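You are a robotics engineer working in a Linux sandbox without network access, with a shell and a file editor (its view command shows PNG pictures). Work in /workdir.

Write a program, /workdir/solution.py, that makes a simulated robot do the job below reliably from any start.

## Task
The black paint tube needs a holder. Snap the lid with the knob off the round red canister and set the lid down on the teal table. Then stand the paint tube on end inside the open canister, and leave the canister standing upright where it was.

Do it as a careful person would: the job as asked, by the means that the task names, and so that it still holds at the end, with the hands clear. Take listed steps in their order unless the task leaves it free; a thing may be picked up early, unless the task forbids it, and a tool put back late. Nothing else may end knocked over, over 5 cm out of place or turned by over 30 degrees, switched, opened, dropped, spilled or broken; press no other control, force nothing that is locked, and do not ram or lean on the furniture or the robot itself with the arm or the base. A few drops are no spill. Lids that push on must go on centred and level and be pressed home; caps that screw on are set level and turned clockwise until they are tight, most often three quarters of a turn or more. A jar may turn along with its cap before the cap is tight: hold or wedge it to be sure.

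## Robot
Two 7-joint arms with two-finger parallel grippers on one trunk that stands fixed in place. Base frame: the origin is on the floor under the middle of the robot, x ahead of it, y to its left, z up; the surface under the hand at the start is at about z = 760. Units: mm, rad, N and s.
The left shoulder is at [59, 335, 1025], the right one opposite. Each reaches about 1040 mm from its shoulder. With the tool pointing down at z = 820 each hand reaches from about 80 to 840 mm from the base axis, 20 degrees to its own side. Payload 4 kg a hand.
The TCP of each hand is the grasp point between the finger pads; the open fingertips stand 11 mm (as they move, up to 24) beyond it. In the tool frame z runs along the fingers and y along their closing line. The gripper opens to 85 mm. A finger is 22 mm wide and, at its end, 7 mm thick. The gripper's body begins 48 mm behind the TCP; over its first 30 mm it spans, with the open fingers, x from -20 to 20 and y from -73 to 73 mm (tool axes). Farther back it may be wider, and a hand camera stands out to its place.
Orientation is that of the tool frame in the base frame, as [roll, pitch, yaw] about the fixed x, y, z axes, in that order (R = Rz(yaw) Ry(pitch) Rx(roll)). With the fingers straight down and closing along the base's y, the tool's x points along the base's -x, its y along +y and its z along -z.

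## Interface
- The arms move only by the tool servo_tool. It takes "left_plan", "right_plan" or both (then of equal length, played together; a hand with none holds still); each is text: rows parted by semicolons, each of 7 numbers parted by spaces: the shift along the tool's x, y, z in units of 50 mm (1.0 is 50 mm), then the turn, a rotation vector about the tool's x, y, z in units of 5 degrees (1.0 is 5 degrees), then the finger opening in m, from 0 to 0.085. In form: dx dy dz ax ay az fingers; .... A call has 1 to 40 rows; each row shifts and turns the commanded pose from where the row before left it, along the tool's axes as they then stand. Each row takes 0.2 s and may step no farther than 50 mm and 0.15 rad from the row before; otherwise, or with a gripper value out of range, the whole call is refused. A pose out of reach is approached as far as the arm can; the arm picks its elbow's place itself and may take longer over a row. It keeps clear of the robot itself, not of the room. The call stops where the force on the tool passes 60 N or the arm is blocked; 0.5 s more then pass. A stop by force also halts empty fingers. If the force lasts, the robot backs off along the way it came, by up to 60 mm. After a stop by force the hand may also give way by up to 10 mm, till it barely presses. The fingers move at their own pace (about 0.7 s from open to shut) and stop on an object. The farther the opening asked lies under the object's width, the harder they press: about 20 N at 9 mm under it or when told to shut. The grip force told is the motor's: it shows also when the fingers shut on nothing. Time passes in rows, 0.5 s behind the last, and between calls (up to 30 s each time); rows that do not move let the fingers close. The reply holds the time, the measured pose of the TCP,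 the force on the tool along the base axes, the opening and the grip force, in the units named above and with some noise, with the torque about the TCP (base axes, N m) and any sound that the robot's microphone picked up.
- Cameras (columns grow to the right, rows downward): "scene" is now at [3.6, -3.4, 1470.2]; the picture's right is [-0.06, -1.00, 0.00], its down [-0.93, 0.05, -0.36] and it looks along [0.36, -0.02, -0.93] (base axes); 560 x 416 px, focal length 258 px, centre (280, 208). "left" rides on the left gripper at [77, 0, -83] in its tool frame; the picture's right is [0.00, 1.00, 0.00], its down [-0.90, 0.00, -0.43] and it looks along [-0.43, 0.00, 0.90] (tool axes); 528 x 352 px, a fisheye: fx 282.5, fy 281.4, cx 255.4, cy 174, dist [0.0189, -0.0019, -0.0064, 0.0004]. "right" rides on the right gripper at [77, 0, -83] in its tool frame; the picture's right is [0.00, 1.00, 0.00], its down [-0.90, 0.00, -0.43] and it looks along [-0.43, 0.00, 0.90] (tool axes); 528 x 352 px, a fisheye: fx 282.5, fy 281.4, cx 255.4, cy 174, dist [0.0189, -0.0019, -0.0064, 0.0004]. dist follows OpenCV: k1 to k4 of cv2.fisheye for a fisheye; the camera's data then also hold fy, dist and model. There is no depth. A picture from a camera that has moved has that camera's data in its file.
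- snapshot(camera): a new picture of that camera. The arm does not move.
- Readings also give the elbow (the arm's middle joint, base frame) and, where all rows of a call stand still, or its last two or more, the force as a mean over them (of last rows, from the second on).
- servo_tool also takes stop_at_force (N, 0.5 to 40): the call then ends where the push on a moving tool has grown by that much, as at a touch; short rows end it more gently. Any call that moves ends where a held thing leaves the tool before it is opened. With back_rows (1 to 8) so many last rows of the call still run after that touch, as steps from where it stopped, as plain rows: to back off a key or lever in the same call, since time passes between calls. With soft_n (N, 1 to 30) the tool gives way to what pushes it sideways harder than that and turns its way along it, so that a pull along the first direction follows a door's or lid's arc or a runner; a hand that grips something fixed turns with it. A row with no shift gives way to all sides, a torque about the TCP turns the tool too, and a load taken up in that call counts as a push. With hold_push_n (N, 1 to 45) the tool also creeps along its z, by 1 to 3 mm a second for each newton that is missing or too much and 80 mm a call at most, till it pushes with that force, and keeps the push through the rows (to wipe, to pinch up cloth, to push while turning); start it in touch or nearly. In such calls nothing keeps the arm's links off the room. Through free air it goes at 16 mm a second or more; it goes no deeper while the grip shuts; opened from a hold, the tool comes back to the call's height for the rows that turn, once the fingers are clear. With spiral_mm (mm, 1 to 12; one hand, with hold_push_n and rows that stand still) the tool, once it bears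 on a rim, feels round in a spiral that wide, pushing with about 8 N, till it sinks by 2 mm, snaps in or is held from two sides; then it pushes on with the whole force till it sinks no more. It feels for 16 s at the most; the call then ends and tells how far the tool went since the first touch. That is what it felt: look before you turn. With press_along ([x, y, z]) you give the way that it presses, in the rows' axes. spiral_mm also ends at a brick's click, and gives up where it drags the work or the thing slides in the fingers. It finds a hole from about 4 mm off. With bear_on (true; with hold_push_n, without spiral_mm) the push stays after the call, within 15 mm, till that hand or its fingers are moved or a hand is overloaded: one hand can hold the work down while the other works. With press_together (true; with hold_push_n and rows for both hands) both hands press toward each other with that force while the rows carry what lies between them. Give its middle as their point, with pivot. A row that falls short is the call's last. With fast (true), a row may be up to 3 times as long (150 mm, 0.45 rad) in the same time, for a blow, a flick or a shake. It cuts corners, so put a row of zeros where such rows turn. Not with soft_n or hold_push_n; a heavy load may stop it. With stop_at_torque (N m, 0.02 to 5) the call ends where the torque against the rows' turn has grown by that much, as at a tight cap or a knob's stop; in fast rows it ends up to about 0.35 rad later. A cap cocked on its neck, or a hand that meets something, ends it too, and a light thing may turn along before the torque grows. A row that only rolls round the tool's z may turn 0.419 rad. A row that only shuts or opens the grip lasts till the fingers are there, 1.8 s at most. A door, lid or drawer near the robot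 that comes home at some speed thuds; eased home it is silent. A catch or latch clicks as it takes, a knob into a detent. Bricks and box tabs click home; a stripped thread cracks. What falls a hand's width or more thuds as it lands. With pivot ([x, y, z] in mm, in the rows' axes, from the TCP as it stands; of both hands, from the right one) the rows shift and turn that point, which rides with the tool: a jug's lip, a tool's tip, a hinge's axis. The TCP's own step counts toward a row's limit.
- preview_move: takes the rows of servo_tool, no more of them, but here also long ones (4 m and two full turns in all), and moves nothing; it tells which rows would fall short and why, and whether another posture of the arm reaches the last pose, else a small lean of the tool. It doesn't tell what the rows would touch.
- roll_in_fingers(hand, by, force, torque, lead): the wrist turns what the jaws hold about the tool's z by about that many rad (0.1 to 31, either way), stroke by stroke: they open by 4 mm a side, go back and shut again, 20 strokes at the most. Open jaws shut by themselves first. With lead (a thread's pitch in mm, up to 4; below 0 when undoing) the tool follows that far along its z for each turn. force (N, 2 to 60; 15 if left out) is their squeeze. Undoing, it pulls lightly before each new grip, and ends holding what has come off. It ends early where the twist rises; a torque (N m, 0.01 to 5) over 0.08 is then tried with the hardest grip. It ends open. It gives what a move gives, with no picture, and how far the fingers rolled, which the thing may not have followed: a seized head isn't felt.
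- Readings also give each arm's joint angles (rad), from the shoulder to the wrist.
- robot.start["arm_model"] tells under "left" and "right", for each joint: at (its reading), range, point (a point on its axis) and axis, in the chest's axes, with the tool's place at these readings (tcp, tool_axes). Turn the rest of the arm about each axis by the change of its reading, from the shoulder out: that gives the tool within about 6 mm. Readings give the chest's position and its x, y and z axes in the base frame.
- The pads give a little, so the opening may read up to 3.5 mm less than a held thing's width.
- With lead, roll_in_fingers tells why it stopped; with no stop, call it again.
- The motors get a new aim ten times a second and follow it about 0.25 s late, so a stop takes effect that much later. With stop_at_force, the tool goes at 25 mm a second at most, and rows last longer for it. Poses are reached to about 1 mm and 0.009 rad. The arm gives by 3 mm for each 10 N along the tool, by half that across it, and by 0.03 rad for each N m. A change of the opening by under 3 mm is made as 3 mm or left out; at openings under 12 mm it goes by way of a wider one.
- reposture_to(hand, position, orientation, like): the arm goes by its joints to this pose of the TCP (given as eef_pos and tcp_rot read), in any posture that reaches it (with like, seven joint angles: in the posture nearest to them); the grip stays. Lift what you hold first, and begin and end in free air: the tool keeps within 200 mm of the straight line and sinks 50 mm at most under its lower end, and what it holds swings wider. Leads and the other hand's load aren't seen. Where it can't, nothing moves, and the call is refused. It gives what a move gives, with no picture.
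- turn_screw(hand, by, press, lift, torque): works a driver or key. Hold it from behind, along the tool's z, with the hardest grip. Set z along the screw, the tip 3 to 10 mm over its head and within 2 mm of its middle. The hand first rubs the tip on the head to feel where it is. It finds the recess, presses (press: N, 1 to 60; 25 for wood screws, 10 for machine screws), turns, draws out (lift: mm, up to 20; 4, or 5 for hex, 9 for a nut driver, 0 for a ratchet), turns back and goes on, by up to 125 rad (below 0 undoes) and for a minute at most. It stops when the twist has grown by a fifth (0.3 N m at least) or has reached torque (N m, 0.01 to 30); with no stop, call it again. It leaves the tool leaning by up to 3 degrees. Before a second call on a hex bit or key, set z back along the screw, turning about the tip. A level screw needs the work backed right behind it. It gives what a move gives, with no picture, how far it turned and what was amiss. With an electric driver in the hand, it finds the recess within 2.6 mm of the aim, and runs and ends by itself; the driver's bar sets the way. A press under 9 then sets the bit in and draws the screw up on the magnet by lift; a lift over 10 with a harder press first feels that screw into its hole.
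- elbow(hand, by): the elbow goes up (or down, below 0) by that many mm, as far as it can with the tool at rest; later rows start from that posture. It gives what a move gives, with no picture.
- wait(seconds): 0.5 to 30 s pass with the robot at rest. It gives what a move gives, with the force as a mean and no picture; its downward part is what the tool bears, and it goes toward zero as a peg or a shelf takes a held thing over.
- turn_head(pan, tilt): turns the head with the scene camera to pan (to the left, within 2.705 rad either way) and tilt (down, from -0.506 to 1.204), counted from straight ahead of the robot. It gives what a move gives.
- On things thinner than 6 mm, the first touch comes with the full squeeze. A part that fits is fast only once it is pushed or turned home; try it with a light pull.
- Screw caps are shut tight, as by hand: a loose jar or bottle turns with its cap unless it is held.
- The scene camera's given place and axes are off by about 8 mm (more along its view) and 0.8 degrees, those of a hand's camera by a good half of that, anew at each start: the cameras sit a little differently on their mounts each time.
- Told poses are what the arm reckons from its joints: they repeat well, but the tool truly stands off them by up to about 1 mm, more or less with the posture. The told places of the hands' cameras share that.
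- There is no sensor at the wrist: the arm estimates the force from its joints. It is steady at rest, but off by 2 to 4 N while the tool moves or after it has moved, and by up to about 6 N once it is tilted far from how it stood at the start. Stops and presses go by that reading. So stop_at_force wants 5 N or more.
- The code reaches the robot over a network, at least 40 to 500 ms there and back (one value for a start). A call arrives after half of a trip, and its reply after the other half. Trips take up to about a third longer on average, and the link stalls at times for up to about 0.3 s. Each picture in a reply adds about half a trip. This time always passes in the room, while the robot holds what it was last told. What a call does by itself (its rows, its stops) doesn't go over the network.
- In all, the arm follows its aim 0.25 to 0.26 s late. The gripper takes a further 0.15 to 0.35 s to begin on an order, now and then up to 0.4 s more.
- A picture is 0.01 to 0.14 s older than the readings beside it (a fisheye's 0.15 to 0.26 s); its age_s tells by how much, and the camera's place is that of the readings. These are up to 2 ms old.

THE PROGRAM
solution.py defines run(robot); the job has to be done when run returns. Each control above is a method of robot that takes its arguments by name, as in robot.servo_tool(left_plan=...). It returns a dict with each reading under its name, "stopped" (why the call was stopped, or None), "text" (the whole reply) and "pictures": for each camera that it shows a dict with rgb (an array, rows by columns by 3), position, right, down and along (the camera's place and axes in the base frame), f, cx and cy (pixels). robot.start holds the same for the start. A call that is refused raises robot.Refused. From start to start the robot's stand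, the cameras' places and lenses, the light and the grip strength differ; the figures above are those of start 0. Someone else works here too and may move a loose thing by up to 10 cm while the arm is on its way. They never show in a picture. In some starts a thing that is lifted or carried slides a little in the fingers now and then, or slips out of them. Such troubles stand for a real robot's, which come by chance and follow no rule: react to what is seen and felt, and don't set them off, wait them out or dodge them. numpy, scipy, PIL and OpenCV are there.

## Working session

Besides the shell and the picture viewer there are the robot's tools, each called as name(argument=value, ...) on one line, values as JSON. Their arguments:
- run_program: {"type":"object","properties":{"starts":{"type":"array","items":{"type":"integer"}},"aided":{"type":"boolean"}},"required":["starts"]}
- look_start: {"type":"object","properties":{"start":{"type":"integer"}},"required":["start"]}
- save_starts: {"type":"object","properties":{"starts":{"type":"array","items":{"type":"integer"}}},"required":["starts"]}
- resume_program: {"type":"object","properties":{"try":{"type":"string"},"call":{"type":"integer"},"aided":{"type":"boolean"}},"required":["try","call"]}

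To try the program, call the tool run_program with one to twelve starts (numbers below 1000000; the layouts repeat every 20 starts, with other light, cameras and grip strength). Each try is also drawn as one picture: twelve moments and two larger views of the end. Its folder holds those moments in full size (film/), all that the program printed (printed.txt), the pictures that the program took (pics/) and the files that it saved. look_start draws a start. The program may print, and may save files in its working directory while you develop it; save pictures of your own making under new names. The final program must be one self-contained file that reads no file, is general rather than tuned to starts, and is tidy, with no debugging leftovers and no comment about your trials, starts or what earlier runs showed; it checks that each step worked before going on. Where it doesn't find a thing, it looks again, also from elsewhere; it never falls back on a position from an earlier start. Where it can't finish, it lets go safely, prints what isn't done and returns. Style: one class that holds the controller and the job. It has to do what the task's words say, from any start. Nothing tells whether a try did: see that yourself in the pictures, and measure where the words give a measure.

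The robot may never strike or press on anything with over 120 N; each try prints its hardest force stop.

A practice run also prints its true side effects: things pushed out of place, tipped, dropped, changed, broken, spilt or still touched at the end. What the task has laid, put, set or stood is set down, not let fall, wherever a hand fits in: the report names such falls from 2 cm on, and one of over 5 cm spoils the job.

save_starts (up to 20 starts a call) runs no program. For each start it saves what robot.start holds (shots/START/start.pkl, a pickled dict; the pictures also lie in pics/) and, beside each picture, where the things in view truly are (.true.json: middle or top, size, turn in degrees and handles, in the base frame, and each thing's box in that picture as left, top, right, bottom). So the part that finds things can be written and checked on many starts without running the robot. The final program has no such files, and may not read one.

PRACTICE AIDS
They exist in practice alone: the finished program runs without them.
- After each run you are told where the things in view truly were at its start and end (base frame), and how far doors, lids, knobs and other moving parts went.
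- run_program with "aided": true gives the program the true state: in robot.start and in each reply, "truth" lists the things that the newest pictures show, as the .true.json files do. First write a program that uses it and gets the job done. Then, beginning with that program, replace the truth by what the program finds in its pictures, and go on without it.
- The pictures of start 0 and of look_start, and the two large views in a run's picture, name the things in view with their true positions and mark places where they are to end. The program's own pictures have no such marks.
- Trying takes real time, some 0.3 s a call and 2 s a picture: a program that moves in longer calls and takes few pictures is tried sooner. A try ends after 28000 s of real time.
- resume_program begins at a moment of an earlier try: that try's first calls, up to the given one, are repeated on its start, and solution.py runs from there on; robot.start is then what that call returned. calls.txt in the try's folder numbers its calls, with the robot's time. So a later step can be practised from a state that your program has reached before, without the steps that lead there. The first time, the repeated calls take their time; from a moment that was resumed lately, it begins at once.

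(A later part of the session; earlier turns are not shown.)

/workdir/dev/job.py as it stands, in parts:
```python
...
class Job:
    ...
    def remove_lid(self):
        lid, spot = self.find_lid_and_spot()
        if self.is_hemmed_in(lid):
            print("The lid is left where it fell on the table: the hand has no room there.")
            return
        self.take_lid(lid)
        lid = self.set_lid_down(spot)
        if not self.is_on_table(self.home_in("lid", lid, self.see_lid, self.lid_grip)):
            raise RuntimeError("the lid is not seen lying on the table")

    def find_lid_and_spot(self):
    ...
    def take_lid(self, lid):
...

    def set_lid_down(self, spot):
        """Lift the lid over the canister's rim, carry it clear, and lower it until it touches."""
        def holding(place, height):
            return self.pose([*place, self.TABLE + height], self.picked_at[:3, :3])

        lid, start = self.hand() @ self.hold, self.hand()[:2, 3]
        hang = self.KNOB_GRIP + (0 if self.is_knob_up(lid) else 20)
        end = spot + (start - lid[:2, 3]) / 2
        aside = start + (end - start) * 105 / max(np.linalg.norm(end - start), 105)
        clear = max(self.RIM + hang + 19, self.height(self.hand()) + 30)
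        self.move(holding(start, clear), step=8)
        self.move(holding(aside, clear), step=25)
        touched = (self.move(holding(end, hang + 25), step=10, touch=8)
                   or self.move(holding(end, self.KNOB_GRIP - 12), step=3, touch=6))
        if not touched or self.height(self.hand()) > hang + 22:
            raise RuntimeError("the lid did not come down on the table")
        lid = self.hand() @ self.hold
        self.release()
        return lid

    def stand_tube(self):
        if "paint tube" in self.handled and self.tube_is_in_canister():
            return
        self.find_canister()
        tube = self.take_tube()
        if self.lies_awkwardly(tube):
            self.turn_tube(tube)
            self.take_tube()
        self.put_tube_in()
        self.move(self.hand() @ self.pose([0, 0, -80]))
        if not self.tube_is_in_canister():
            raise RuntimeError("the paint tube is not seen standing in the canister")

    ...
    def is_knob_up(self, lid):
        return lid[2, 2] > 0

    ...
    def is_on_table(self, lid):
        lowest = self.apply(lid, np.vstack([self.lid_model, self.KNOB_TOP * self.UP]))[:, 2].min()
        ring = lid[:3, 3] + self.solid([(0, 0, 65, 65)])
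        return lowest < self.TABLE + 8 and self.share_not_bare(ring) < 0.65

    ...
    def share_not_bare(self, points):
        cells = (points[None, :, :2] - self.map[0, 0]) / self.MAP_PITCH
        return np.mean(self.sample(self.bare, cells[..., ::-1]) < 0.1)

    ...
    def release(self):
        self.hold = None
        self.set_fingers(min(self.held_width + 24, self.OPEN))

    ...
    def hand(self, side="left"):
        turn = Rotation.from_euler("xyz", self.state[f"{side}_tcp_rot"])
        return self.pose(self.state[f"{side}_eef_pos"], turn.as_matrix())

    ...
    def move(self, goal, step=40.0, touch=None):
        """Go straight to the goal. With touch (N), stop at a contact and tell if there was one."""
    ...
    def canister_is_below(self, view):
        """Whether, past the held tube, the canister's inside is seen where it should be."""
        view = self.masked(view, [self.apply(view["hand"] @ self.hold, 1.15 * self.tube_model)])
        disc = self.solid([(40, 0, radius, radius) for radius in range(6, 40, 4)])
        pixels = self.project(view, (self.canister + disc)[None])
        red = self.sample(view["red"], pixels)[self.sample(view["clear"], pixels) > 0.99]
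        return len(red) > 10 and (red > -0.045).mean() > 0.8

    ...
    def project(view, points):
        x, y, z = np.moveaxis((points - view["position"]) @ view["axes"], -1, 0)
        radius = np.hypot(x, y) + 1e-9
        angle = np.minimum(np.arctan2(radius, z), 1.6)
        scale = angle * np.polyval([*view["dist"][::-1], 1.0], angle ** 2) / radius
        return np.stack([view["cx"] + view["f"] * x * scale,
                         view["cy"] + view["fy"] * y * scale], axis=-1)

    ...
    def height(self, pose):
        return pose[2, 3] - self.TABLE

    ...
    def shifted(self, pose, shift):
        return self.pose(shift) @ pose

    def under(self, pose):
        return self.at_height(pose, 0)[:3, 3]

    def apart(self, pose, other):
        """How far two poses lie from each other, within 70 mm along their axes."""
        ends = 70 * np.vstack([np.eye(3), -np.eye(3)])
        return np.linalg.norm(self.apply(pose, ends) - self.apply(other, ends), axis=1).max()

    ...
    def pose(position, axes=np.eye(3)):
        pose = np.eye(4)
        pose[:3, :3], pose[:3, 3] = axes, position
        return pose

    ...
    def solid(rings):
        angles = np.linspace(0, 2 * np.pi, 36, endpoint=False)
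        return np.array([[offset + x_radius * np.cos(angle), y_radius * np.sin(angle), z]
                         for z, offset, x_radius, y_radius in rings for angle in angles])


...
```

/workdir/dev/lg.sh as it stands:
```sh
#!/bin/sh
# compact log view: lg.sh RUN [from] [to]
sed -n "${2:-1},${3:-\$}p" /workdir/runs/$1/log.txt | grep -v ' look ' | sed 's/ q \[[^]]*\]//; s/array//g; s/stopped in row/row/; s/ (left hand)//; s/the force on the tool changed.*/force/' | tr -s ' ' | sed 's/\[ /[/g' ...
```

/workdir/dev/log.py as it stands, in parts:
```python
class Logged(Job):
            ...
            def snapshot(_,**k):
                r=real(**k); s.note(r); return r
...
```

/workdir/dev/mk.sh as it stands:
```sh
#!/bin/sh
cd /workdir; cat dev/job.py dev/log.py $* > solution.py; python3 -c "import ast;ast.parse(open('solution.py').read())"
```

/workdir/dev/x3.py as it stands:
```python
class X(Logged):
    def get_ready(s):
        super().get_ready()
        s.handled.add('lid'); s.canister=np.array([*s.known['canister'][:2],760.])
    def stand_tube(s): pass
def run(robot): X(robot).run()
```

View /workdir/v/f35.png

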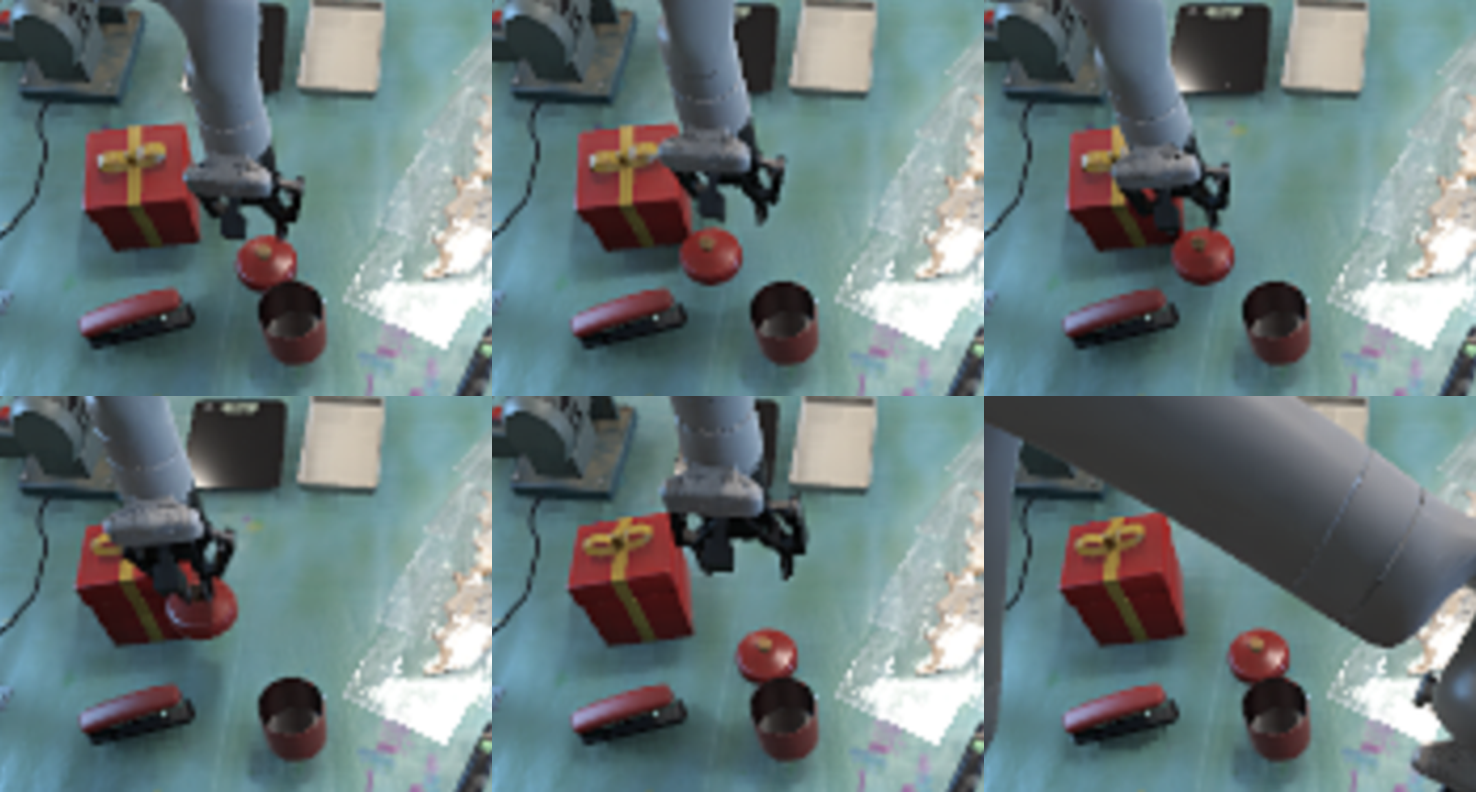

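View /workdir/v/p35.png

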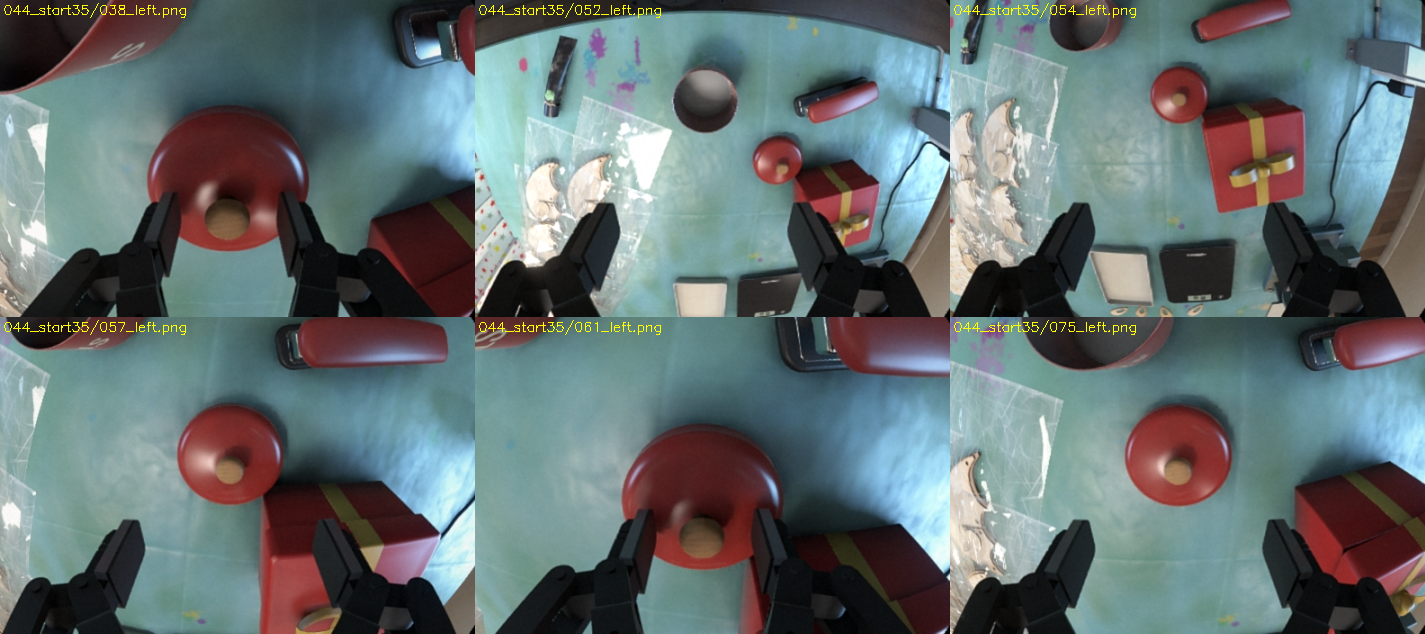

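```bash
cd /workdir && cat > dev/x9.py <<'E'
class X(Logged):
    def run(s):
        s.opening['left']=0.0
        for i in range(14):
            r=s.robot.snapshot(camera='scene')
            d={t['name']:np.round(t['centre'],1).tolist() for t in r.get('truth',[]) if t['name'] in('lid','box lid','gift box')}
            print(round(s.hand()[2,3]),s.state['left_finger_gap'],d)
            if i==0: print([t for t in r['truth'] if t['name'] in('box lid','gift box')])
            s.move(s.shifted(s.hand(),8*s.UP),step=8)
def run(robot): X(robot).run()
E
sh dev/mk.sh dev/x9.py
```

```text
(no output)
```

resume_program(try="044_start35", call=52, aided=true)

```text
start 35: the program ran to its end; ended at 85 s after 28 calls; force stops 0; side effects: gift box lid was pushed out of place; oval tin/cap is still touched; picture: runs/045_start35/film.png
truly, at the start (base frame, mm): canister middle [370.0, 110.0, 800.0], turned 90.0 degrees; paint tube middle [329.0, -140.0, 775.0], turned 160.0 degrees; box lid middle [570.0, 350.0, 857.0], turned 102.0 degrees; lid middle [370.0, 110.0, 848.0], turned 90.0 degrees; stapler arm middle [369.0, 331.0, 801.0], turned to -0.0 degrees (shut 0.0, open 9.0); gift box middle [570.0, 350.0, 808.0], turned 102.0 degrees; stapler middle [370.0, 330.0, 776.0], turned 110.0 degrees; craft kit in cellophane middle [535.0, -81.0, 765.0], turned 66.0 degrees; craft kit in cellophane middle [554.0, -208.0, 768.0], turned 68.0 degrees; disc sander plug middle [432.0, 600.0, 845.0], turned 90.0 degrees; paper gift bag middle [462.0, -514.0, 874.0]; paper gift bag middle [558.0, -506.0, 874.0]; craft kit in cellophane middle [691.0, -127.0, 771.0], turned 66.0 degrees; disc sander cord middle [593.0, 572.0, 768.0]; craft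 kit in cellophane middle [677.0, -270.0, 773.0], turned 75.0 degrees
truly, at the end (base frame, mm): canister middle [370.0, 110.0, 800.0], turned 90.0 degrees; paint tube middle [329.0, -140.0, 775.0], turned 160.0 degrees; oval tin top [370.0, 110.0, 764.0], turned 90.0 degrees; lid middle [491.0, 239.0, 894.0], turned 100.0 degrees; box lid middle [575.0, 354.0, 869.0], turned 103.0 degrees; gift box middle [572.0, 351.0, 808.0], turned 103.0 degrees; stapler arm middle [369.0, 331.0, 801.0], turned to -0.0 degrees (shut 0.0, open 9.0); stapler middle [370.0, 330.0, 776.0], turned 110.0 degrees; paper gift bag middle [462.0, -514.0, 874.0]; disc sander plug middle [432.0, 600.0, 845.0], turned 90.0 degrees; paper gift bag middle [558.0, -506.0, 874.0]; disc sander cord middle [593.0, 572.0, 768.0]; paper gift bag middle [484.0, -647.0, 874.0]; craft kit in cellophane middle [535.0, -81.0, 765.0], turned 66.0 degrees; paper gift bag middle [558.0, -639.0, 874.0]; paper gift bag middle [637.0, -508.0, 874.0]
truly, parts that move: stapler arm turns from 0 (shut) to 9 (open) degrees: -0 at the start, -0 to -0 on the way, -0 at the end
811 20.4 {'lid': [491.0, 239.0, 782.0], 'gift box': [571.0, 351.0, 808.0], 'box lid': [570.0, 351.0, 857.0]}
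[{'name': 'gift box', 'centre': [571.0, 351.0, 808.0], 'size': [131.0, 131.0, 97.0], 'yaw': 102.0, 'tilt': 0, 'foot_top_z': [760.0, 857.0]}, {'name': 'box lid', 'centre': [570.0, 351.0, 857.0], 'size': [139.0, 139.0, 52.0], 'yaw': 102.0, 'tilt': 0, 'foot_top_z': [831.0, 883.0]}]
818 20.4 {'lid': [491.0, 239.0, 790.0], 'gift box': [571.0, 351.0, 808.0], 'box lid': [570.0, 351.0, 857.0]}
826 20.4 {'lid': [491.0, 239.0, 798.0], 'box lid': [570.0, 351.0, 857.0], 'gift box': [571.0, 351.0, 808.0]}
835 20.4 {'lid': [491.0, 239.0, 806.0], 'box lid': [570.0, 351.0, 857.0], 'gift box': [571.0, 351.0, 808.0]}
842 20.4 {'lid': [491.0, 239.0, 814.0], 'box lid': [570.0, 351.0, 857.0], 'gift box': [571.0, 351.0, 808.0]}
851 20.4 {'lid': [491.0, 239.0, 822.0], 'box lid': [570.0, 351.0, 857.0], 'gift box': [571.0, 351.0, 808.0]}
859 20.4 {'lid': [491.0, 240.0, 830.0], 'box lid': [570.0, 351.0, 857.0], 'gift box': [571.0, 351.0, 808.0]}
867 20.4 {'lid': [491.0, 240.0, 838.0], 'box lid': [570.0, 351.0, 857.0], 'gift box': [571.0, 351.0, 808.0]}
875 20.4 {'lid': [491.0, 240.0, 846.0], 'box lid': [572.0, 352.0, 861.0], 'gift box': [571.0, 352.0, 808.0]}
883 20.4 {'lid': [491.0, 239.0, 854.0], 'box lid': [573.0, 353.0, 865.0], 'gift box': [571.0, 352.0, 808.0]}
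890 20.4 {'lid': [491.0, 239.0, 862.0], 'box lid': [572.0, 355.0, 868.0], 'gift box': [571.0, 352.0, 811.0]}
899 20.4 {'lid': [491.0, 239.0, 870.0], 'box lid': [574.0, 355.0, 872.0], 'gift box': [570.0, 350.0, 811.0]}
907 20.4 {'lid': [491.0, 239.0, 878.0], 'box lid': [575.0, 354.0, 869.0], 'gift box': [572.0, 351.0, 808.0]}
915 20.4 {'lid': [491.0, 239.0, 887.0], 'box lid': [575.0, 354.0, 869.0], 'gift box': [572.0, 351.0, 808.0]}
```

```bash
cd /workdir && cp dev/job.py dev/job_v4.py && python3 - <<'E'
s=open('dev/job.py').read()
old=s[s.index('    def set_lid_down(self, spot):'):s.index('    def stand_tube(self):')]
new='''    def draw_lid_clear(self):
        """Take the held lid away from what it lies against, lest it lift an overhanging edge."""
        around = self.under(self.hand() @ self.hold) + self.disc(range(50, 90, 10))
        way = min(self.disc([20]), key=lambda way: self.share_not_bare(around + way))
        self.move(self.shifted(self.hand(), way + 5 * self.UP), step=5)

    def set_lid_down(self, spot):
        """Carry the lid clear of what is in its way to the spot, and lower it until it touches."""
        def holding(place, height):
            return self.pose([*place, self.TABLE + height], self.picked_at[:3, :3])

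        lid, start = self.hand() @ self.hold, self.hand()[:2, 3]
        hang = self.KNOB_GRIP + (0 if self.is_knob_up(lid) else 20)
        end = spot + (start - lid[:2, 3]) / 2
        aside = start + (end - start) * 105 / max(np.linalg.norm(end - start), 105)
        way = np.vstack(np.linspace(lid[:2, 3], spot, 8)[:, None] + self.disc([60])[:, :2])
        free = self.height(lid) < self.SEAT / 2 and self.share_not_bare(way) < 0.03
        clear = max((0 if free else self.RIM) + hang + 19, self.height(self.hand()) + 30)
        self.move(holding(start, clear), step=8)
        self.move(holding(aside, clear), step=25)
        touched = (self.move(holding(end, hang + 25), step=10, touch=8)
                   or self.move(holding(end, self.KNOB_GRIP - 12), step=3, touch=6))
        if not touched or self.height(self.hand()) > hang + 22:
            raise RuntimeError("the lid did not come down on the table")
        lid = self.hand() @ self.hold
        self.release()
        return lid

'''
s=s.replace(old,new)
s=s.replace('''        self.take_lid(lid)
        lid = self.set_lid_down(spot)
''','''        self.take_lid(lid)
        if self.is_on_table(lid):
            self.draw_lid_clear()
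        lid = self.set_lid_down(spot)
''')
s=s.replace("ring = lid[:3, 3] + self.solid([(0, 0, 65, 65)])","ring = lid[:3, 3] + self.disc([65])")
s=s.replace('''        disc = self.solid([(40, 0, radius, radius) for radius in range(6, 40, 4)])
        pixels = self.project(view, (self.canister + disc)[None])
''','''        inside = self.canister + 40 * self.UP + self.disc(range(6, 40, 4))
        pixels = self.project(view, inside[None])
''')
s=s.replace('''    def apart(self, pose, other):''','''    def disc(self, radii):
        return self.solid([(0, 0, radius, radius) for radius in radii])

    def apart(self, pose, other):''')
open('dev/job.py','w').write(s)
E
diff dev/job_v4.py dev/job.py; awk 'length>100' dev/job.py; sh dev/mk.sh dev/x3.py; grep -n "" runs/041_start103/calls.txt | sed -n 12,62p | tr '\n' ';' | sed 's/[0-9]*://g'
```

```text
124a125,126
>         if self.is_on_table(lid):
>             self.draw_lid_clear()
151a154,159
>     def draw_lid_clear(self):
>         """Take the held lid away from what it lies against, lest it lift an overhanging edge."""
>         around = self.under(self.hand() @ self.hold) + self.disc(range(50, 90, 10))
>         way = min(self.disc([20]), key=lambda way: self.share_not_bare(around + way))
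>         self.move(self.shifted(self.hand(), way + 5 * self.UP), step=5)
> 
153c161
<         """Lift the lid over the canister's rim, carry it clear, and lower it until it touches."""
---
>         """Carry the lid clear of what is in its way to the spot, and lower it until it touches."""
161c169,171
<         clear = max(self.RIM + hang + 19, self.height(self.hand()) + 30)
---
>         way = np.vstack(np.linspace(lid[:2, 3], spot, 8)[:, None] + self.disc([60])[:, :2])
>         free = self.height(lid) < self.SEAT / 2 and self.share_not_bare(way) < 0.03
>         clear = max((0 if free else self.RIM) + hang + 19, self.height(self.hand()) + 30)
251c261
<         ring = lid[:3, 3] + self.solid([(0, 0, 65, 65)])
---
>         ring = lid[:3, 3] + self.disc([65])
592,593c602,603
<         disc = self.solid([(40, 0, radius, radius) for radius in range(6, 40, 4)])
<         pixels = self.project(view, (self.canister + disc)[None])
---
>         inside = self.canister + 40 * self.UP + self.disc(range(6, 40, 4))
>         pixels = self.project(view, inside[None])
829a840,842
> 
>     def disc(self, radii):
>         return self.solid([(0, 0, radius, radius) for radius in radii])
12 28.6 s servo_tool;13 28.8 s snapshot;14 30.6 s servo_tool;15 32.3 s servo_tool;16 33.9 s servo_tool;17 38.8 s servo_tool;18 39.2 s servo_tool;19 40.9 s servo_tool;20 43.1 s servo_tool;21 44.9 s reposture_to;22 45.0 s snapshot;23 47.0 s reposture_to;24 47.1 s snapshot;25 48.6 s servo_tool;26 49.6 s servo_tool;27 49.8 s snapshot;28 51.3 s servo_tool;29 53.7 s servo_tool;30 53.8 s snapshot;31 55.7 s servo_tool;32 59.0 s servo_tool;33 60.1 s wait;34 61.2 s servo_tool;35 62.0 s servo_tool;36 64.0 s servo_tool;37 65.7 s reposture_to;38 65.8 s snapshot;39 67.8 s reposture_to;40 67.9 s snapshot;41 69.8 s servo_tool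;42 71.0 s servo_tool;43 71.1 s snapshot;44 72.7 s servo_tool;45 75.3 s servo_tool;46 75.4 s snapshot;47 77.3 s servo_tool;48 80.6 s servo_tool;49 82.0 s servo_tool;50 85.6 s servo_tool;51 88.4 s servo_tool;52 89.5 s wait;53 91.1 s servo_tool;54 92.5 s servo_tool;55 94.3 s servo_tool;56 95.4 s servo_tool;57 95.5 s snapshot;58 97.2 s servo_tool;59 98.9 s reposture_to;60 99.0 s snapshot;61 100.3 s reposture_to;62 100.4 s snapshot;
```

resume_program(try="044_start35", call=41, aided=true)

```text
start 35: the program ran to its end; ended at 86 s after 26 calls; force stops 0; side effects: none; picture: runs/046_start35/film.png
truly, at the start (base frame, mm): canister middle [370.0, 110.0, 800.0], turned 90.0 degrees; paint tube middle [329.0, -140.0, 775.0], turned 160.0 degrees; box lid middle [570.0, 350.0, 857.0], turned 102.0 degrees; lid middle [370.0, 110.0, 848.0], turned 90.0 degrees; stapler arm middle [369.0, 331.0, 801.0], turned to -0.0 degrees (shut 0.0, open 9.0); gift box middle [570.0, 350.0, 808.0], turned 102.0 degrees; stapler middle [370.0, 330.0, 776.0], turned 110.0 degrees; craft kit in cellophane middle [535.0, -81.0, 765.0], turned 66.0 degrees; craft kit in cellophane middle [554.0, -208.0, 768.0], turned 68.0 degrees; disc sander plug middle [432.0, 600.0, 845.0], turned 90.0 degrees; paper gift bag middle [462.0, -514.0, 874.0]; paper gift bag middle [558.0, -506.0, 874.0]; craft kit in cellophane middle [691.0, -127.0, 771.0], turned 66.0 degrees; disc sander cord middle [593.0, 572.0, 768.0]; craft kit in cellophane middle [677.0, -270.0, 773.0], turned 75.0 degrees
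truly, at the end (base frame, mm): canister middle [370.0, 110.0, 800.0], turned 90.0 degrees; paint tube middle [329.0, -140.0, 775.0], turned 160.0 degrees; oval tin top [370.0, 110.0, 764.0], turned 90.0 degrees; lid middle [485.0, 156.0, 782.0], turned 101.0 degrees; box lid middle [570.0, 351.0, 857.0], turned 102.0 degrees; stapler arm middle [369.0, 331.0, 801.0], turned to -0.0 degrees (shut 0.0, open 9.0); gift box middle [570.0, 351.0, 808.0], turned 102.0 degrees; stapler middle [370.0, 330.0, 776.0], turned 110.0 degrees; craft kit in cellophane middle [535.0, -81.0, 765.0], turned 66.0 degrees; paper gift bag middle [462.0, -514.0, 874.0]; paper gift bag middle [558.0, -506.0, 874.0]; paper gift bag middle [484.0, -647.0, 874.0]; paper gift bag middle [558.0, -639.0, 874.0]; craft kit in cellophane middle [554.0, -208.0, 768.0], turned 68.0 degrees; craft kit in cellophane middle [691.0, -127.0, 771.0], turned 66.0 degrees; paper gift bag middle [637.0, -508.0, 874.0]
truly, parts that move: stapler arm turns from 0 (shut) to 9 (open) degrees: -0 at the start, -0 to -0 on the way, -0 at the end
Done: the lid lies on the table and the paint tube stands in the canister.
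```

```bash
cd /workdir && sh dev/lg.sh 046_start35
```

```text
 TRUE canister [370. 110. 800. 0. 90.]
 TRUE paint tube [329. -140. 775. 1. 160.]
 TRUE lid [491. 239. 782. 0. 101.]
 TRUE gift box [570. 350. 808. 0. 102.]
 TRUE stapler [370. 330. 776. 0. 110.]
t=58.0 play [488.5 176.3 1009.3] [0.0, -0.0, -1.0] gap 84.7 
t=58.8 play [488.5 176.3 1009.4] [0.0, -0.0, -1.0] gap 84.7 
t=60.2 repo [349.5 100. 1080.7] [0.01, -0.0, -1.0] gap 84.7 
t=61.3 repo [369.5 110.2 1080.3] [-0.0, -0.0, -1.0] gap 84.7 
 see_level_lid (([493.3, 240.2, 760. ]), ([0. , 0. , 57.3]), 0.0)
t=63.4 repo [493.5 240.9 1079.7] [-0.0, -0.0, -1.0] gap 84.7 
 spot [484. 156.]
t=64.9 play [493.1 240.5 949.7] [-0.0, 0.0, -1.0] gap 84.7 
t=65.9 play [493.2 239.3 889.1] [-0.0, 0.0, -1.0] gap 84.7 
 see_level_lid (([491.4, 237.1, 760. ]), ([0. , 0. , 57.3]), 0.0)
 take [491.4 237.1 809. ] yaw 10 crowd 0.0 ontable True
t=67.5 play [490.9 237.2 854.7] [0.0, -0.01, -1.0] gap 50.0 
t=70.1 play [491.9 237.3 808. ] [-0.0, 0.0, -1.0] gap 50.0 
t=72.0 play [492. 237.2 810.8] [0.0, 0.0, -1.0] gap 20.4 
 TRUE lid [492. 237. 782. 0. 101.]
 TRUE gift box [570. 351. 808. 0. 102.]
t=73.5 play [476.4 224.7 814. ] [0.0, 0.0, -1.0] gap 20.4 
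 TRUE lid [476. 225. 785. 0. 101.]
t=74.9 play [475.8 224.3 844.3] [0.0, 0.0, -1.0] gap 20.4 
 TRUE lid [475. 225. 816. 0. 101.]
t=76.2 play [484. 156.2 843. ] [0.0, 0.0, -1.0] gap 20.4 
 TRUE lid [483. 156. 814. 0. 101.]
t=77.2 play [484.5 156.2 834.5] [0.0, 0.0, -1.0] gap 20.4 
 TRUE lid [484. 156. 806. 0. 101.]
t=79.9 play [485.4 155.7 810.5] [0.0, 0.0, -1.0] gap 20.4 ['row 11: force
 TRUE lid [485. 156. 782. 0. 101.]
t=82.5 play [485.4 155.9 810.5] [0.0, 0.0, -1.0] gap 44.8 
t=83.9 play [485. 155.8 950.1] [0.0, 0.0, -1.0] gap 44.8 
t=84.9 play [485.3 156.3 949.7] [-0.0, -0.0, -1.0] gap 84.7 
t=85.9 play [483.9 155. 889.2] [0.0, 0.0, -1.0] gap 84.7 
 see_level_lid (([485.2, 154.8, 760. ]), ([0. , 0. , 57.3]), 0.0)
```

resume_program(try="041_start103", call=36, aided=true)

```text
start 103: the program ran to its end; ended at 97 s after 26 calls; force stops 0; side effects: none; picture: runs/047_start103/film.png
truly, at the start (base frame, mm): canister middle [320.0, 110.0, 800.0], turned 90.0 degrees; paint tube middle [279.0, -140.0, 775.0], turned 160.0 degrees; box lid middle [520.0, 350.0, 857.0], turned 102.0 degrees; gift box middle [520.0, 350.0, 808.0], turned 102.0 degrees; craft kit in cellophane middle [485.0, -81.0, 765.0], turned 66.0 degrees; stapler arm middle [319.0, 331.0, 801.0], turned to -0.0 degrees (shut 0.0, open 9.0); craft kit in cellophane middle [504.0, -208.0, 768.0], turned 68.0 degrees; lid middle [320.0, 110.0, 848.0], turned 90.0 degrees; stapler middle [320.0, 330.0, 776.0], turned 110.0 degrees; disc sander plug middle [382.0, 600.0, 845.0], turned 90.0 degrees; craft kit in cellophane middle [641.0, -127.0, 771.0], turned 66.0 degrees; disc sander cord middle [543.0, 572.0, 768.0]; craft kit in cellophane middle [627.0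, -270.0, 773.0], turned 75.0 degrees; paper gift bag middle [508.0, -506.0, 874.0]; paper gift bag middle [412.0, -514.0, 874.0]
truly, at the end (base frame, mm): canister middle [320.0, 109.0, 800.0], turned 90.0 degrees; paint tube middle [279.0, -140.0, 775.0], turned 160.0 degrees; oval tin top [320.0, 109.0, 764.0], turned 90.0 degrees; lid middle [443.0, 144.0, 782.0], turned 97.0 degrees; box lid middle [520.0, 351.0, 857.0], turned 101.0 degrees; gift box middle [520.0, 351.0, 808.0], turned 101.0 degrees; stapler arm middle [319.0, 331.0, 801.0], turned to -0.0 degrees (shut 0.0, open 9.0); stapler middle [320.0, 330.0, 776.0], turned 110.0 degrees; craft kit in cellophane middle [485.0, -81.0, 765.0], turned 66.0 degrees; paper gift bag middle [412.0, -514.0, 874.0]; paper gift bag middle [508.0, -506.0, 874.0]; paper gift bag middle [434.0, -647.0, 874.0]; paper gift bag middle [587.0, -508.0, 874.0]; paper gift bag middle [508.0, -639.0, 874.0]; craft kit in cellophane middle [504.0, -208.0, 768.0], turned 68.0 degrees; craft kit in cellophane middle [641.0, -127.0, 771.0], turned 66.0 degrees
truly, parts that move: stapler arm turns from 0 (shut) to 9 (open) degrees: -0 at the start, -0 to -0 on the way, -0 at the end
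Done: the lid lies on the table and the paint tube stands in the canister.
```

resume_program(try="044_start35", call=22, aided=true)

```text
start 35: the program ran to its end; ended at 62 s after 26 calls; force stops 0; side effects: none; picture: runs/048_start35/film.png
truly, at the start (base frame, mm): canister middle [370.0, 110.0, 800.0], turned 90.0 degrees; paint tube middle [329.0, -140.0, 775.0], turned 160.0 degrees; box lid middle [570.0, 350.0, 857.0], turned 102.0 degrees; lid middle [370.0, 110.0, 848.0], turned 90.0 degrees; stapler arm middle [369.0, 331.0, 801.0], turned to -0.0 degrees (shut 0.0, open 9.0); gift box middle [570.0, 350.0, 808.0], turned 102.0 degrees; stapler middle [370.0, 330.0, 776.0], turned 110.0 degrees; craft kit in cellophane middle [535.0, -81.0, 765.0], turned 66.0 degrees; craft kit in cellophane middle [554.0, -208.0, 768.0], turned 68.0 degrees; disc sander plug middle [432.0, 600.0, 845.0], turned 90.0 degrees; paper gift bag middle [462.0, -514.0, 874.0]; paper gift bag middle [558.0, -506.0, 874.0]; craft kit in cellophane middle [691.0, -127.0, 771.0], turned 66.0 degrees; disc sander cord middle [593.0, 572.0, 768.0]; craft kit in cellophane middle [677.0, -270.0, 773.0], turned 75.0 degrees
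truly, at the end (base frame, mm): canister middle [370.0, 110.0, 800.0], turned 90.0 degrees; paint tube middle [329.0, -140.0, 775.0], turned 160.0 degrees; oval tin top [370.0, 110.0, 764.0], turned 90.0 degrees; lid middle [496.0, 167.0, 782.0], turned 101.0 degrees; box lid middle [570.0, 350.0, 857.0], turned 102.0 degrees; gift box middle [570.0, 350.0, 808.0], turned 102.0 degrees; stapler arm middle [369.0, 331.0, 801.0], turned to -0.0 degrees (shut 0.0, open 9.0); stapler middle [370.0, 330.0, 776.0], turned 110.0 degrees; craft kit in cellophane middle [535.0, -81.0, 765.0], turned 66.0 degrees; paper gift bag middle [462.0, -514.0, 874.0]; paper gift bag middle [558.0, -506.0, 874.0]; paper gift bag middle [484.0, -647.0, 874.0]; paper gift bag middle [558.0, -639.0, 874.0]; paper gift bag middle [637.0, -508.0, 874.0]; craft kit in cellophane middle [691.0, -127.0, 771.0], turned 66.0 degrees; craft kit in cellophane middle [554.0, -208.0, 768.0], turned 68.0 degrees
truly, parts that move: stapler arm turns from 0 (shut) to 9 (open) degrees: -0 at the start, -0 to -0 on the way, -0 at the end
Done: the lid lies on the table and the paint tube stands in the canister.
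```

```bash
cd /workdir && for r in 047_start103 048_start35; do echo == $r; sh dev/lg.sh $r | grep -A12 ' take ' ; done; echo; for d in runs/*; do if [ -f $d/log.txt ] && grep -q see_fallen_lid $d/log.txt; then echo $d $(head -3 $d/log.txt | grep lid | tr -s ' ') "|" $(head -2 $d/calls.txt | tr '\n' ' ' | cut -c1-110); fi; done
```

```text
== 047_start103
 take [472.7 226.6 809. ] yaw 40 crowd 0.0 ontable True
t=76.2 play [472.8 226.5 854.4] [0.0, -0.0, -1.0] gap 50.0 
t=78.8 play [472.5 227. 809.5] [-0.01, 0.0, -1.0] gap 50.0 
t=80.8 play [473.2 227. 810.6] [-0.0, 0.0, -1.0] gap 20.4 
 TRUE lid [472. 226. 782. 0. 97.]
 TRUE gift box [520. 351. 808. 0. 101.]
t=82.5 play [457.6 214.2 814.3] [-0.0, 0.0, -1.0] gap 20.4 
 TRUE lid [457. 214. 786. 0. 97.]
t=83.9 play [457.5 213.8 844.2] [-0.0, 0.0, -1.0] gap 20.4 
 TRUE lid [457. 213. 816. 0. 97.]
t=85.1 play [444.5 144.6 844.1] [-0.0, 0.0, -1.0] gap 20.4 
 TRUE lid [444. 144. 815. 0. 97.]
t=86.2 play [444.5 144.5 834.5] [-0.0, 0.0, -1.0] gap 20.4 
== 048_start35
 take [484.2 166.4 809. ] yaw 0 crowd 0.0 ontable True
t=43.1 play [484.5 166. 854.5] [0.0, 0.0, -1.0] gap 50.0 
t=45.7 play [484.5 166.2 809.4] [-0.0, -0.0, -1.0] gap 50.0 
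t=47.6 play [485. 166.3 810.8] [0.0, -0.0, -1.0] gap 20.7 
 TRUE lid [484. 166. 782. 0. 101.]
t=49.2 play [505.1 166.6 814.2] [0.0, -0.0, -1.0] gap 20.7 
 TRUE lid [504. 167. 785. 0. 101.]
t=50.5 play [504.6 166.6 844.5] [-0.0, -0.0, -1.0] gap 20.7 
 TRUE lid [503. 167. 816. 0. 101.]
t=51.3 play [496.3 168. 843.9] [0.0, -0.0, -1.0] gap 20.7 
 TRUE lid [495. 168. 815. 0. 101.]
t=52.3 play [496.8 167.5 834.3] [-0.0, -0.0, -1.0] gap 20.7 
 TRUE lid [495. 167. 805. 0. 101.]

runs/019_start21 TRUE lid [535. 89. 783. 164. -19.] | 1 1.0 s servo_tool 2 4.8 s servo_tool
runs/020_start19 TRUE lid [464. 197. 782. 142. -11.] | 1 1.2 s servo_tool 2 5.3 s servo_tool
runs/021_start21 TRUE lid [502. 181. 782. 142. -93.] | 1 1.0 s servo_tool 2 4.1 s servo_tool
runs/023_start21 TRUE lid [502. 181. 782. 142. -93.] | 1 1.0 s servo_tool 2 4.1 s servo_tool
runs/024_start35 TRUE lid [370. 110. 848. 0. 90.] | 1 1.2 s servo_tool 2 4.1 s servo_tool
runs/027_start35 TRUE lid [ 464. 289. 782. 142. -130.] | 1 1.2 s servo_tool 2 4.1 s servo_tool
runs/029_start35 TRUE lid [ 463. 294. 782. 178. -123.] | 1 1.2 s servo_tool 2 4.1 s servo_tool
runs/030_start35 TRUE lid [ 463. 295. 782. 180. -123.] | 1 1.2 s servo_tool 2 4.1 s servo_tool
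runs/031_start21 TRUE lid [535. 89. 783. 164. -19.] | 1 1.0 s servo_tool 2 4.8 s servo_tool
runs/032_start19 TRUE lid [464. 197. 782. 142. -11.] | 1 1.2 s servo_tool 2 5.3 s servo_tool
runs/033_start30 TRUE lid [370. 110. 848. 0. 90.] | 1 1.2 s servo_tool 2 5.1 s servo_tool
runs/033_start38 TRUE lid [320. 110. 848. 0. 90.] | 1 1.4 s servo_tool 2 5.8 s servo_tool
```

```bash
cd /workdir && for d in 021_start21 031_start21 032_start19 027_start35 030_start35 033_start30 033_start38; do echo "$d: $(grep -m1 '^t=' runs/$d/log.txt | cut -c1-20) $(wc -l < runs/$d/calls.txt)"; grep -n -i -m3 "resum\|here" runs/$d/calls.txt; done; for d in 021_start21 031_start21 032_start19 027_start35 030_start35; do echo == $d; t=$(grep -m1 '^t=' runs/$d/log.txt | sed 's/t=\([0-9.]*\).*/\1/'); awk -v t=$t '$2+0>=t-3.5 && $2+0<=t+0.2' runs/$d/calls.txt | tr '\n' ';'; echo; done; sh dev/lg.sh 033_start30 | grep -n -A3 LETGO | head -20;  sh dev/lg.sh 033_start38 | grep -n -A3 LETGO | head
```

```text
021_start21: t=32.7 play [517.2 1 155
031_start21: t=29.4 play [ 535.2  59
032_start19: t=28.2 play [ 321.   55
027_start35: t=31.9 play [ 486.8  459
030_start35: t=104.3 play [ 465.6 109
033_start30: t=1.2 play [ 467.6   184
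033_start38: t=1.4 play [ 443.9   107
== 021_start21
23 29.5 s servo_tool;24 30.8 s servo_tool;25 31.9 s wait;26 32.7 s servo_tool;
== 031_start21
21 25.9 s servo_tool;22 27.9 s servo_tool;23 29.4 s servo_tool;
== 032_start19
18 24.7 s servo_tool;19 26.6 s servo_tool;20 28.2 s servo_tool;
== 027_start35
20 29.0 s servo_tool;21 31.1 s servo_tool;22 31.9 s servo_tool;
== 030_start35
68 101.3 s servo_tool;69 103.5 s servo_tool;70 104.3 s servo_tool;
25:LETGO
26-t=26.3 play [491.7 146.5 970.5] [0.0, -0.0, -1.0] gap 0.0 
27- TRUE lid [526. 201. 782. 180. -69.]
28-t=27.1 play [491.6 146.6 1009.5] [0.0, -0.0, -1.0] gap 0.0 
--
96:LETGO
97-t=110.0 play [328.1 -172.6 970.5] [0.0, -0.0, -1.0] gap 59.7 
98-=====
99-t=111.0 play [328. -171.8 1010.4] [0.0, 0.0, -1.0] gap 59.7 
--
117:LETGO
118-t=140.8 play [322.3 -175.4 969.8] [0.38, 0.18, -0.91] gap 60.4 
119-t=141.9 play [321.6 -175.5 1010.1] [0.38, 0.18, -0.91] gap 60.4 
120-t=143.7 play [321.7 -175.6 1010.1] [0.38, 0.18, -0.91] gap 85.1 
--
137:LETGO
138-t=172.9 play [322.5 -177.2 969.9] [0.38, 0.18, -0.91] gap 60.4 
139-t=173.9 play [323. -176.5 1009.8] [0.38, 0.18, -0.91] gap 60.4 
140-t=175.8 play [323.1 -176.5 1009.6] [0.38, 0.18, -0.91] gap 85.1 
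--
27:LETGO
28-t=29.6 play [462.5 150.6 969.8] [0.0, -0.0, -1.0] gap 0.0 
29- TRUE lid [469. 203. 782. 142. -44.]
30-t=30.7 play [463. 150.6 1010.9] [0.0, -0.0, -1.0] gap 0.0 
--
52:LETGO
53-t=57.2 play [457.8 158.6 969.7] [0.0, -0.0, -1.0] gap 24.1 
54-t=58.3 play [457.6 158.7 1010.3] [0.0, -0.0, -1.0] gap 24.1 
55-t=60.6 play [457.7 158.4 1010.5] [0.0, -0.0, -1.0] gap 84.7 
--
```

resume_program(try="021_start21", call=25, aided=true)

```text
start 21: the program ran to its end; ended at 110 s after 46 calls; force stops 0; side effects: none; picture: runs/049_start21/film.png
truly, at the start (base frame, mm): canister middle [420.0, 110.0, 800.0], turned 90.0 degrees; paint tube middle [379.0, -140.0, 775.0], turned 160.0 degrees; box lid middle [620.0, 350.0, 857.0], turned 102.0 degrees; stapler arm middle [419.0, 331.0, 801.0], turned to -0.0 degrees (shut 0.0, open 9.0); lid middle [420.0, 110.0, 848.0], turned 90.0 degrees; stapler middle [420.0, 330.0, 776.0], turned 110.0 degrees; gift box middle [620.0, 350.0, 808.0], turned 102.0 degrees; disc sander plug middle [482.0, 600.0, 845.0], turned 90.0 degrees; craft kit in cellophane middle [585.0, -81.0, 765.0], turned 66.0 degrees; craft kit in cellophane middle [604.0, -208.0, 768.0], turned 68.0 degrees
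truly, at the end (base frame, mm): canister middle [420.0, 110.0, 800.0], turned 90.0 degrees; paint tube middle [379.0, -140.0, 775.0], turned 160.0 degrees; oval tin top [420.0, 110.0, 764.0], turned 90.0 degrees; lid middle [536.0, 177.0, 782.0], turned -105.0 degrees; box lid middle [620.0, 350.0, 857.0], turned 102.0 degrees; gift box middle [620.0, 350.0, 808.0], turned 102.0 degrees; stapler arm middle [419.0, 331.0, 801.0], turned to -0.0 degrees (shut 0.0, open 9.0); stapler middle [420.0, 330.0, 776.0], turned 110.0 degrees; craft kit in cellophane middle [585.0, -81.0, 765.0], turned 66.0 degrees; paper gift bag middle [512.0, -514.0, 874.0]; disc sander cord middle [643.0, 572.0, 768.0]; paper gift bag middle [608.0, -506.0, 874.0]; paper gift bag middle [534.0, -647.0, 874.0]; kitchen scale middle [970.0, 280.0, 769.0], turned 94.0 degrees; disc sander plug middle [482.0, 600.0, 845.0], turned 90.0 degrees; craft kit in cellophane middle [741.0, -127.0, 771.0], turned 66.0 degrees
truly, parts that move: stapler arm turns from 0 (shut) to 9 (open) degrees: -0 at the start, -0 to -0 on the way, -0 at the end
Done: the lid lies on the table and the paint tube stands in the canister.
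```

resume_program(try="031_start21", call=22, aided=true)

```text
start 21: the program ran to its end; ended at 95 s after 38 calls; force stops 0; side effects: none; picture: runs/050_start21/film.png
truly, at the start (base frame, mm): canister middle [420.0, 110.0, 800.0], turned 90.0 degrees; paint tube middle [379.0, -140.0, 775.0], turned 160.0 degrees; box lid middle [620.0, 350.0, 857.0], turned 102.0 degrees; stapler arm middle [419.0, 331.0, 801.0], turned to -0.0 degrees (shut 0.0, open 9.0); lid middle [420.0, 110.0, 848.0], turned 90.0 degrees; stapler middle [420.0, 330.0, 776.0], turned 110.0 degrees; gift box middle [620.0, 350.0, 808.0], turned 102.0 degrees; disc sander plug middle [482.0, 600.0, 845.0], turned 90.0 degrees; craft kit in cellophane middle [585.0, -81.0, 765.0], turned 66.0 degrees; craft kit in cellophane middle [604.0, -208.0, 768.0], turned 68.0 degrees
truly, at the end (base frame, mm): canister middle [420.0, 110.0, 800.0], turned 90.0 degrees; paint tube middle [379.0, -140.0, 775.0], turned 160.0 degrees; oval tin top [420.0, 110.0, 764.0], turned 90.0 degrees; lid middle [535.0, 170.0, 783.0], turned -17.0 degrees; stapler arm middle [419.0, 331.0, 801.0], turned to -0.0 degrees (shut 0.0, open 9.0); box lid middle [620.0, 350.0, 857.0], turned 102.0 degrees; gift box middle [620.0, 350.0, 808.0], turned 102.0 degrees; stapler middle [420.0, 330.0, 776.0], turned 110.0 degrees; craft kit in cellophane middle [585.0, -81.0, 765.0], turned 66.0 degrees; paper gift bag middle [512.0, -514.0, 874.0]; craft kit in cellophane middle [604.0, -208.0, 768.0], turned 68.0 degrees; paper gift bag middle [608.0, -506.0, 874.0]; paper gift bag middle [534.0, -647.0, 874.0]; craft kit in cellophane middle [741.0, -127.0, 771.0], turned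 66.0 degrees; paper gift bag middle [608.0, -639.0, 874.0]
truly, parts that move: stapler arm turns from 0 (shut) to 9 (open) degrees: -0 at the start, -0 to -0 on the way, -0 at the end
Done: the lid lies on the table and the paint tube stands in the canister.
```

resume_program(try="032_start19", call=19, aided=true)

```text
start 19: the program ran to its end; ended at 298 s after 146 calls; force stops 0; side effects: none; picture: runs/051_start19/film.png
truly, at the start (base frame, mm): canister middle [320.0, 110.0, 800.0], turned 90.0 degrees; paint tube middle [279.0, -140.0, 775.0], turned 160.0 degrees; lid middle [320.0, 110.0, 848.0], turned 90.0 degrees; box lid middle [520.0, 350.0, 857.0], turned 102.0 degrees; stapler arm middle [320.0, 331.0, 801.0], turned to -0.0 degrees (shut 0.0, open 9.0); craft kit in cellophane middle [485.0, -81.0, 765.0], turned 66.0 degrees; gift box middle [520.0, 350.0, 808.0], turned 102.0 degrees; craft kit in cellophane middle [504.0, -208.0, 768.0], turned 68.0 degrees; stapler middle [320.0, 330.0, 776.0], turned 110.0 degrees; craft kit in cellophane middle [641.0, -127.0, 771.0], turned 66.0 degrees; craft kit in cellophane middle [627.0, -270.0, 773.0], turned 75.0 degrees
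truly, at the end (base frame, mm): canister middle [320.0, 109.0, 800.0], turned 90.0 degrees; paint tube middle [279.0, -140.0, 775.0], turned 160.0 degrees; oval tin top [320.0, 109.0, 764.0], turned 90.0 degrees; box lid middle [519.0, 358.0, 857.0], turned 97.0 degrees; lid middle [415.0, 213.0, 782.0], turned 4.0 degrees; stapler arm middle [320.0, 331.0, 801.0], turned to -0.0 degrees (shut 0.0, open 9.0); gift box middle [518.0, 359.0, 808.0], turned 97.0 degrees; paper gift bag middle [411.0, -514.0, 874.0]; stapler middle [320.0, 330.0, 776.0], turned 110.0 degrees; paper gift bag middle [508.0, -507.0, 874.0]; paper gift bag middle [434.0, -648.0, 874.0]; paper gift bag middle [587.0, -509.0, 874.0]; paper gift bag middle [508.0, -640.0, 874.0]; paper gift bag middle [583.0, -643.0, 874.0]; paper gift bag middle [657.0, -502.0, 874.0]; disc sander plug middle [382.0, 600.0, 845.0], turned 90.0 degrees
truly, parts that move: stapler arm turns from 0 (shut) to 9 (open) degrees: -0 at the start, -0 to -0 on the way, -0 at the end
Setback: the lid could not be made out from close by
Setback: what the hand held has slipped out
Setback: the fingers did not close on the lid
Setback: what the hand held has slipped out
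The lid is left where it fell on the table: the hand has no room there.
Done: the lid lies on the table and the paint tube stands in the canister.
```

resume_program(try="027_start35", call=21, aided=true)

```text
start 35: the program ran to its end; ended at 47 s after 12 calls; force stops 0; side effects: none; picture: runs/052_start35/film.png
truly, at the start (base frame, mm): canister middle [370.0, 110.0, 800.0], turned 90.0 degrees; paint tube middle [329.0, -140.0, 775.0], turned 160.0 degrees; box lid middle [570.0, 350.0, 857.0], turned 102.0 degrees; lid middle [370.0, 110.0, 848.0], turned 90.0 degrees; stapler arm middle [369.0, 331.0, 801.0], turned to -0.0 degrees (shut 0.0, open 9.0); gift box middle [570.0, 350.0, 808.0], turned 102.0 degrees; stapler middle [370.0, 330.0, 776.0], turned 110.0 degrees; craft kit in cellophane middle [535.0, -81.0, 765.0], turned 66.0 degrees; craft kit in cellophane middle [554.0, -208.0, 768.0], turned 68.0 degrees; disc sander plug middle [432.0, 600.0, 845.0], turned 90.0 degrees; paper gift bag middle [462.0, -514.0, 874.0]; paper gift bag middle [558.0, -506.0, 874.0]; craft kit in cellophane middle [691.0, -127.0, 771.0], turned 66.0 degrees; disc sander cord middle [593.0, 572.0, 768.0]; craft kit in cellophane middle [677.0, -270.0, 773.0], turned 75.0 degrees
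truly, at the end (base frame, mm): canister middle [370.0, 110.0, 800.0], turned 90.0 degrees; paint tube middle [329.0, -140.0, 775.0], turned 160.0 degrees; oval tin top [370.0, 110.0, 764.0], turned 90.0 degrees; box lid middle [570.0, 350.0, 857.0], turned 102.0 degrees; lid middle [464.0, 289.0, 782.0], turned -130.0 degrees; stapler arm middle [369.0, 331.0, 801.0], turned to -0.0 degrees (shut 0.0, open 9.0); gift box middle [570.0, 351.0, 808.0], turned 102.0 degrees; stapler middle [370.0, 330.0, 776.0], turned 110.0 degrees; paper gift bag middle [462.0, -514.0, 874.0]; paper gift bag middle [558.0, -506.0, 874.0]; disc sander plug middle [432.0, 600.0, 845.0], turned 90.0 degrees; paper gift bag middle [484.0, -647.0, 874.0]; paper gift bag middle [558.0, -639.0, 874.0]; paper gift bag middle [637.0, -508.0, 874.0]; disc sander cord middle [593.0, 572.0, 768.0]
truly, parts that move: stapler arm turns from 0 (shut) to 9 (open) degrees: -0 at the start, -0 to -0 on the way, -0 at the end
The lid is left where it fell on the table: the hand has no room there.
Done: the lid lies on the table and the paint tube stands in the canister.
```

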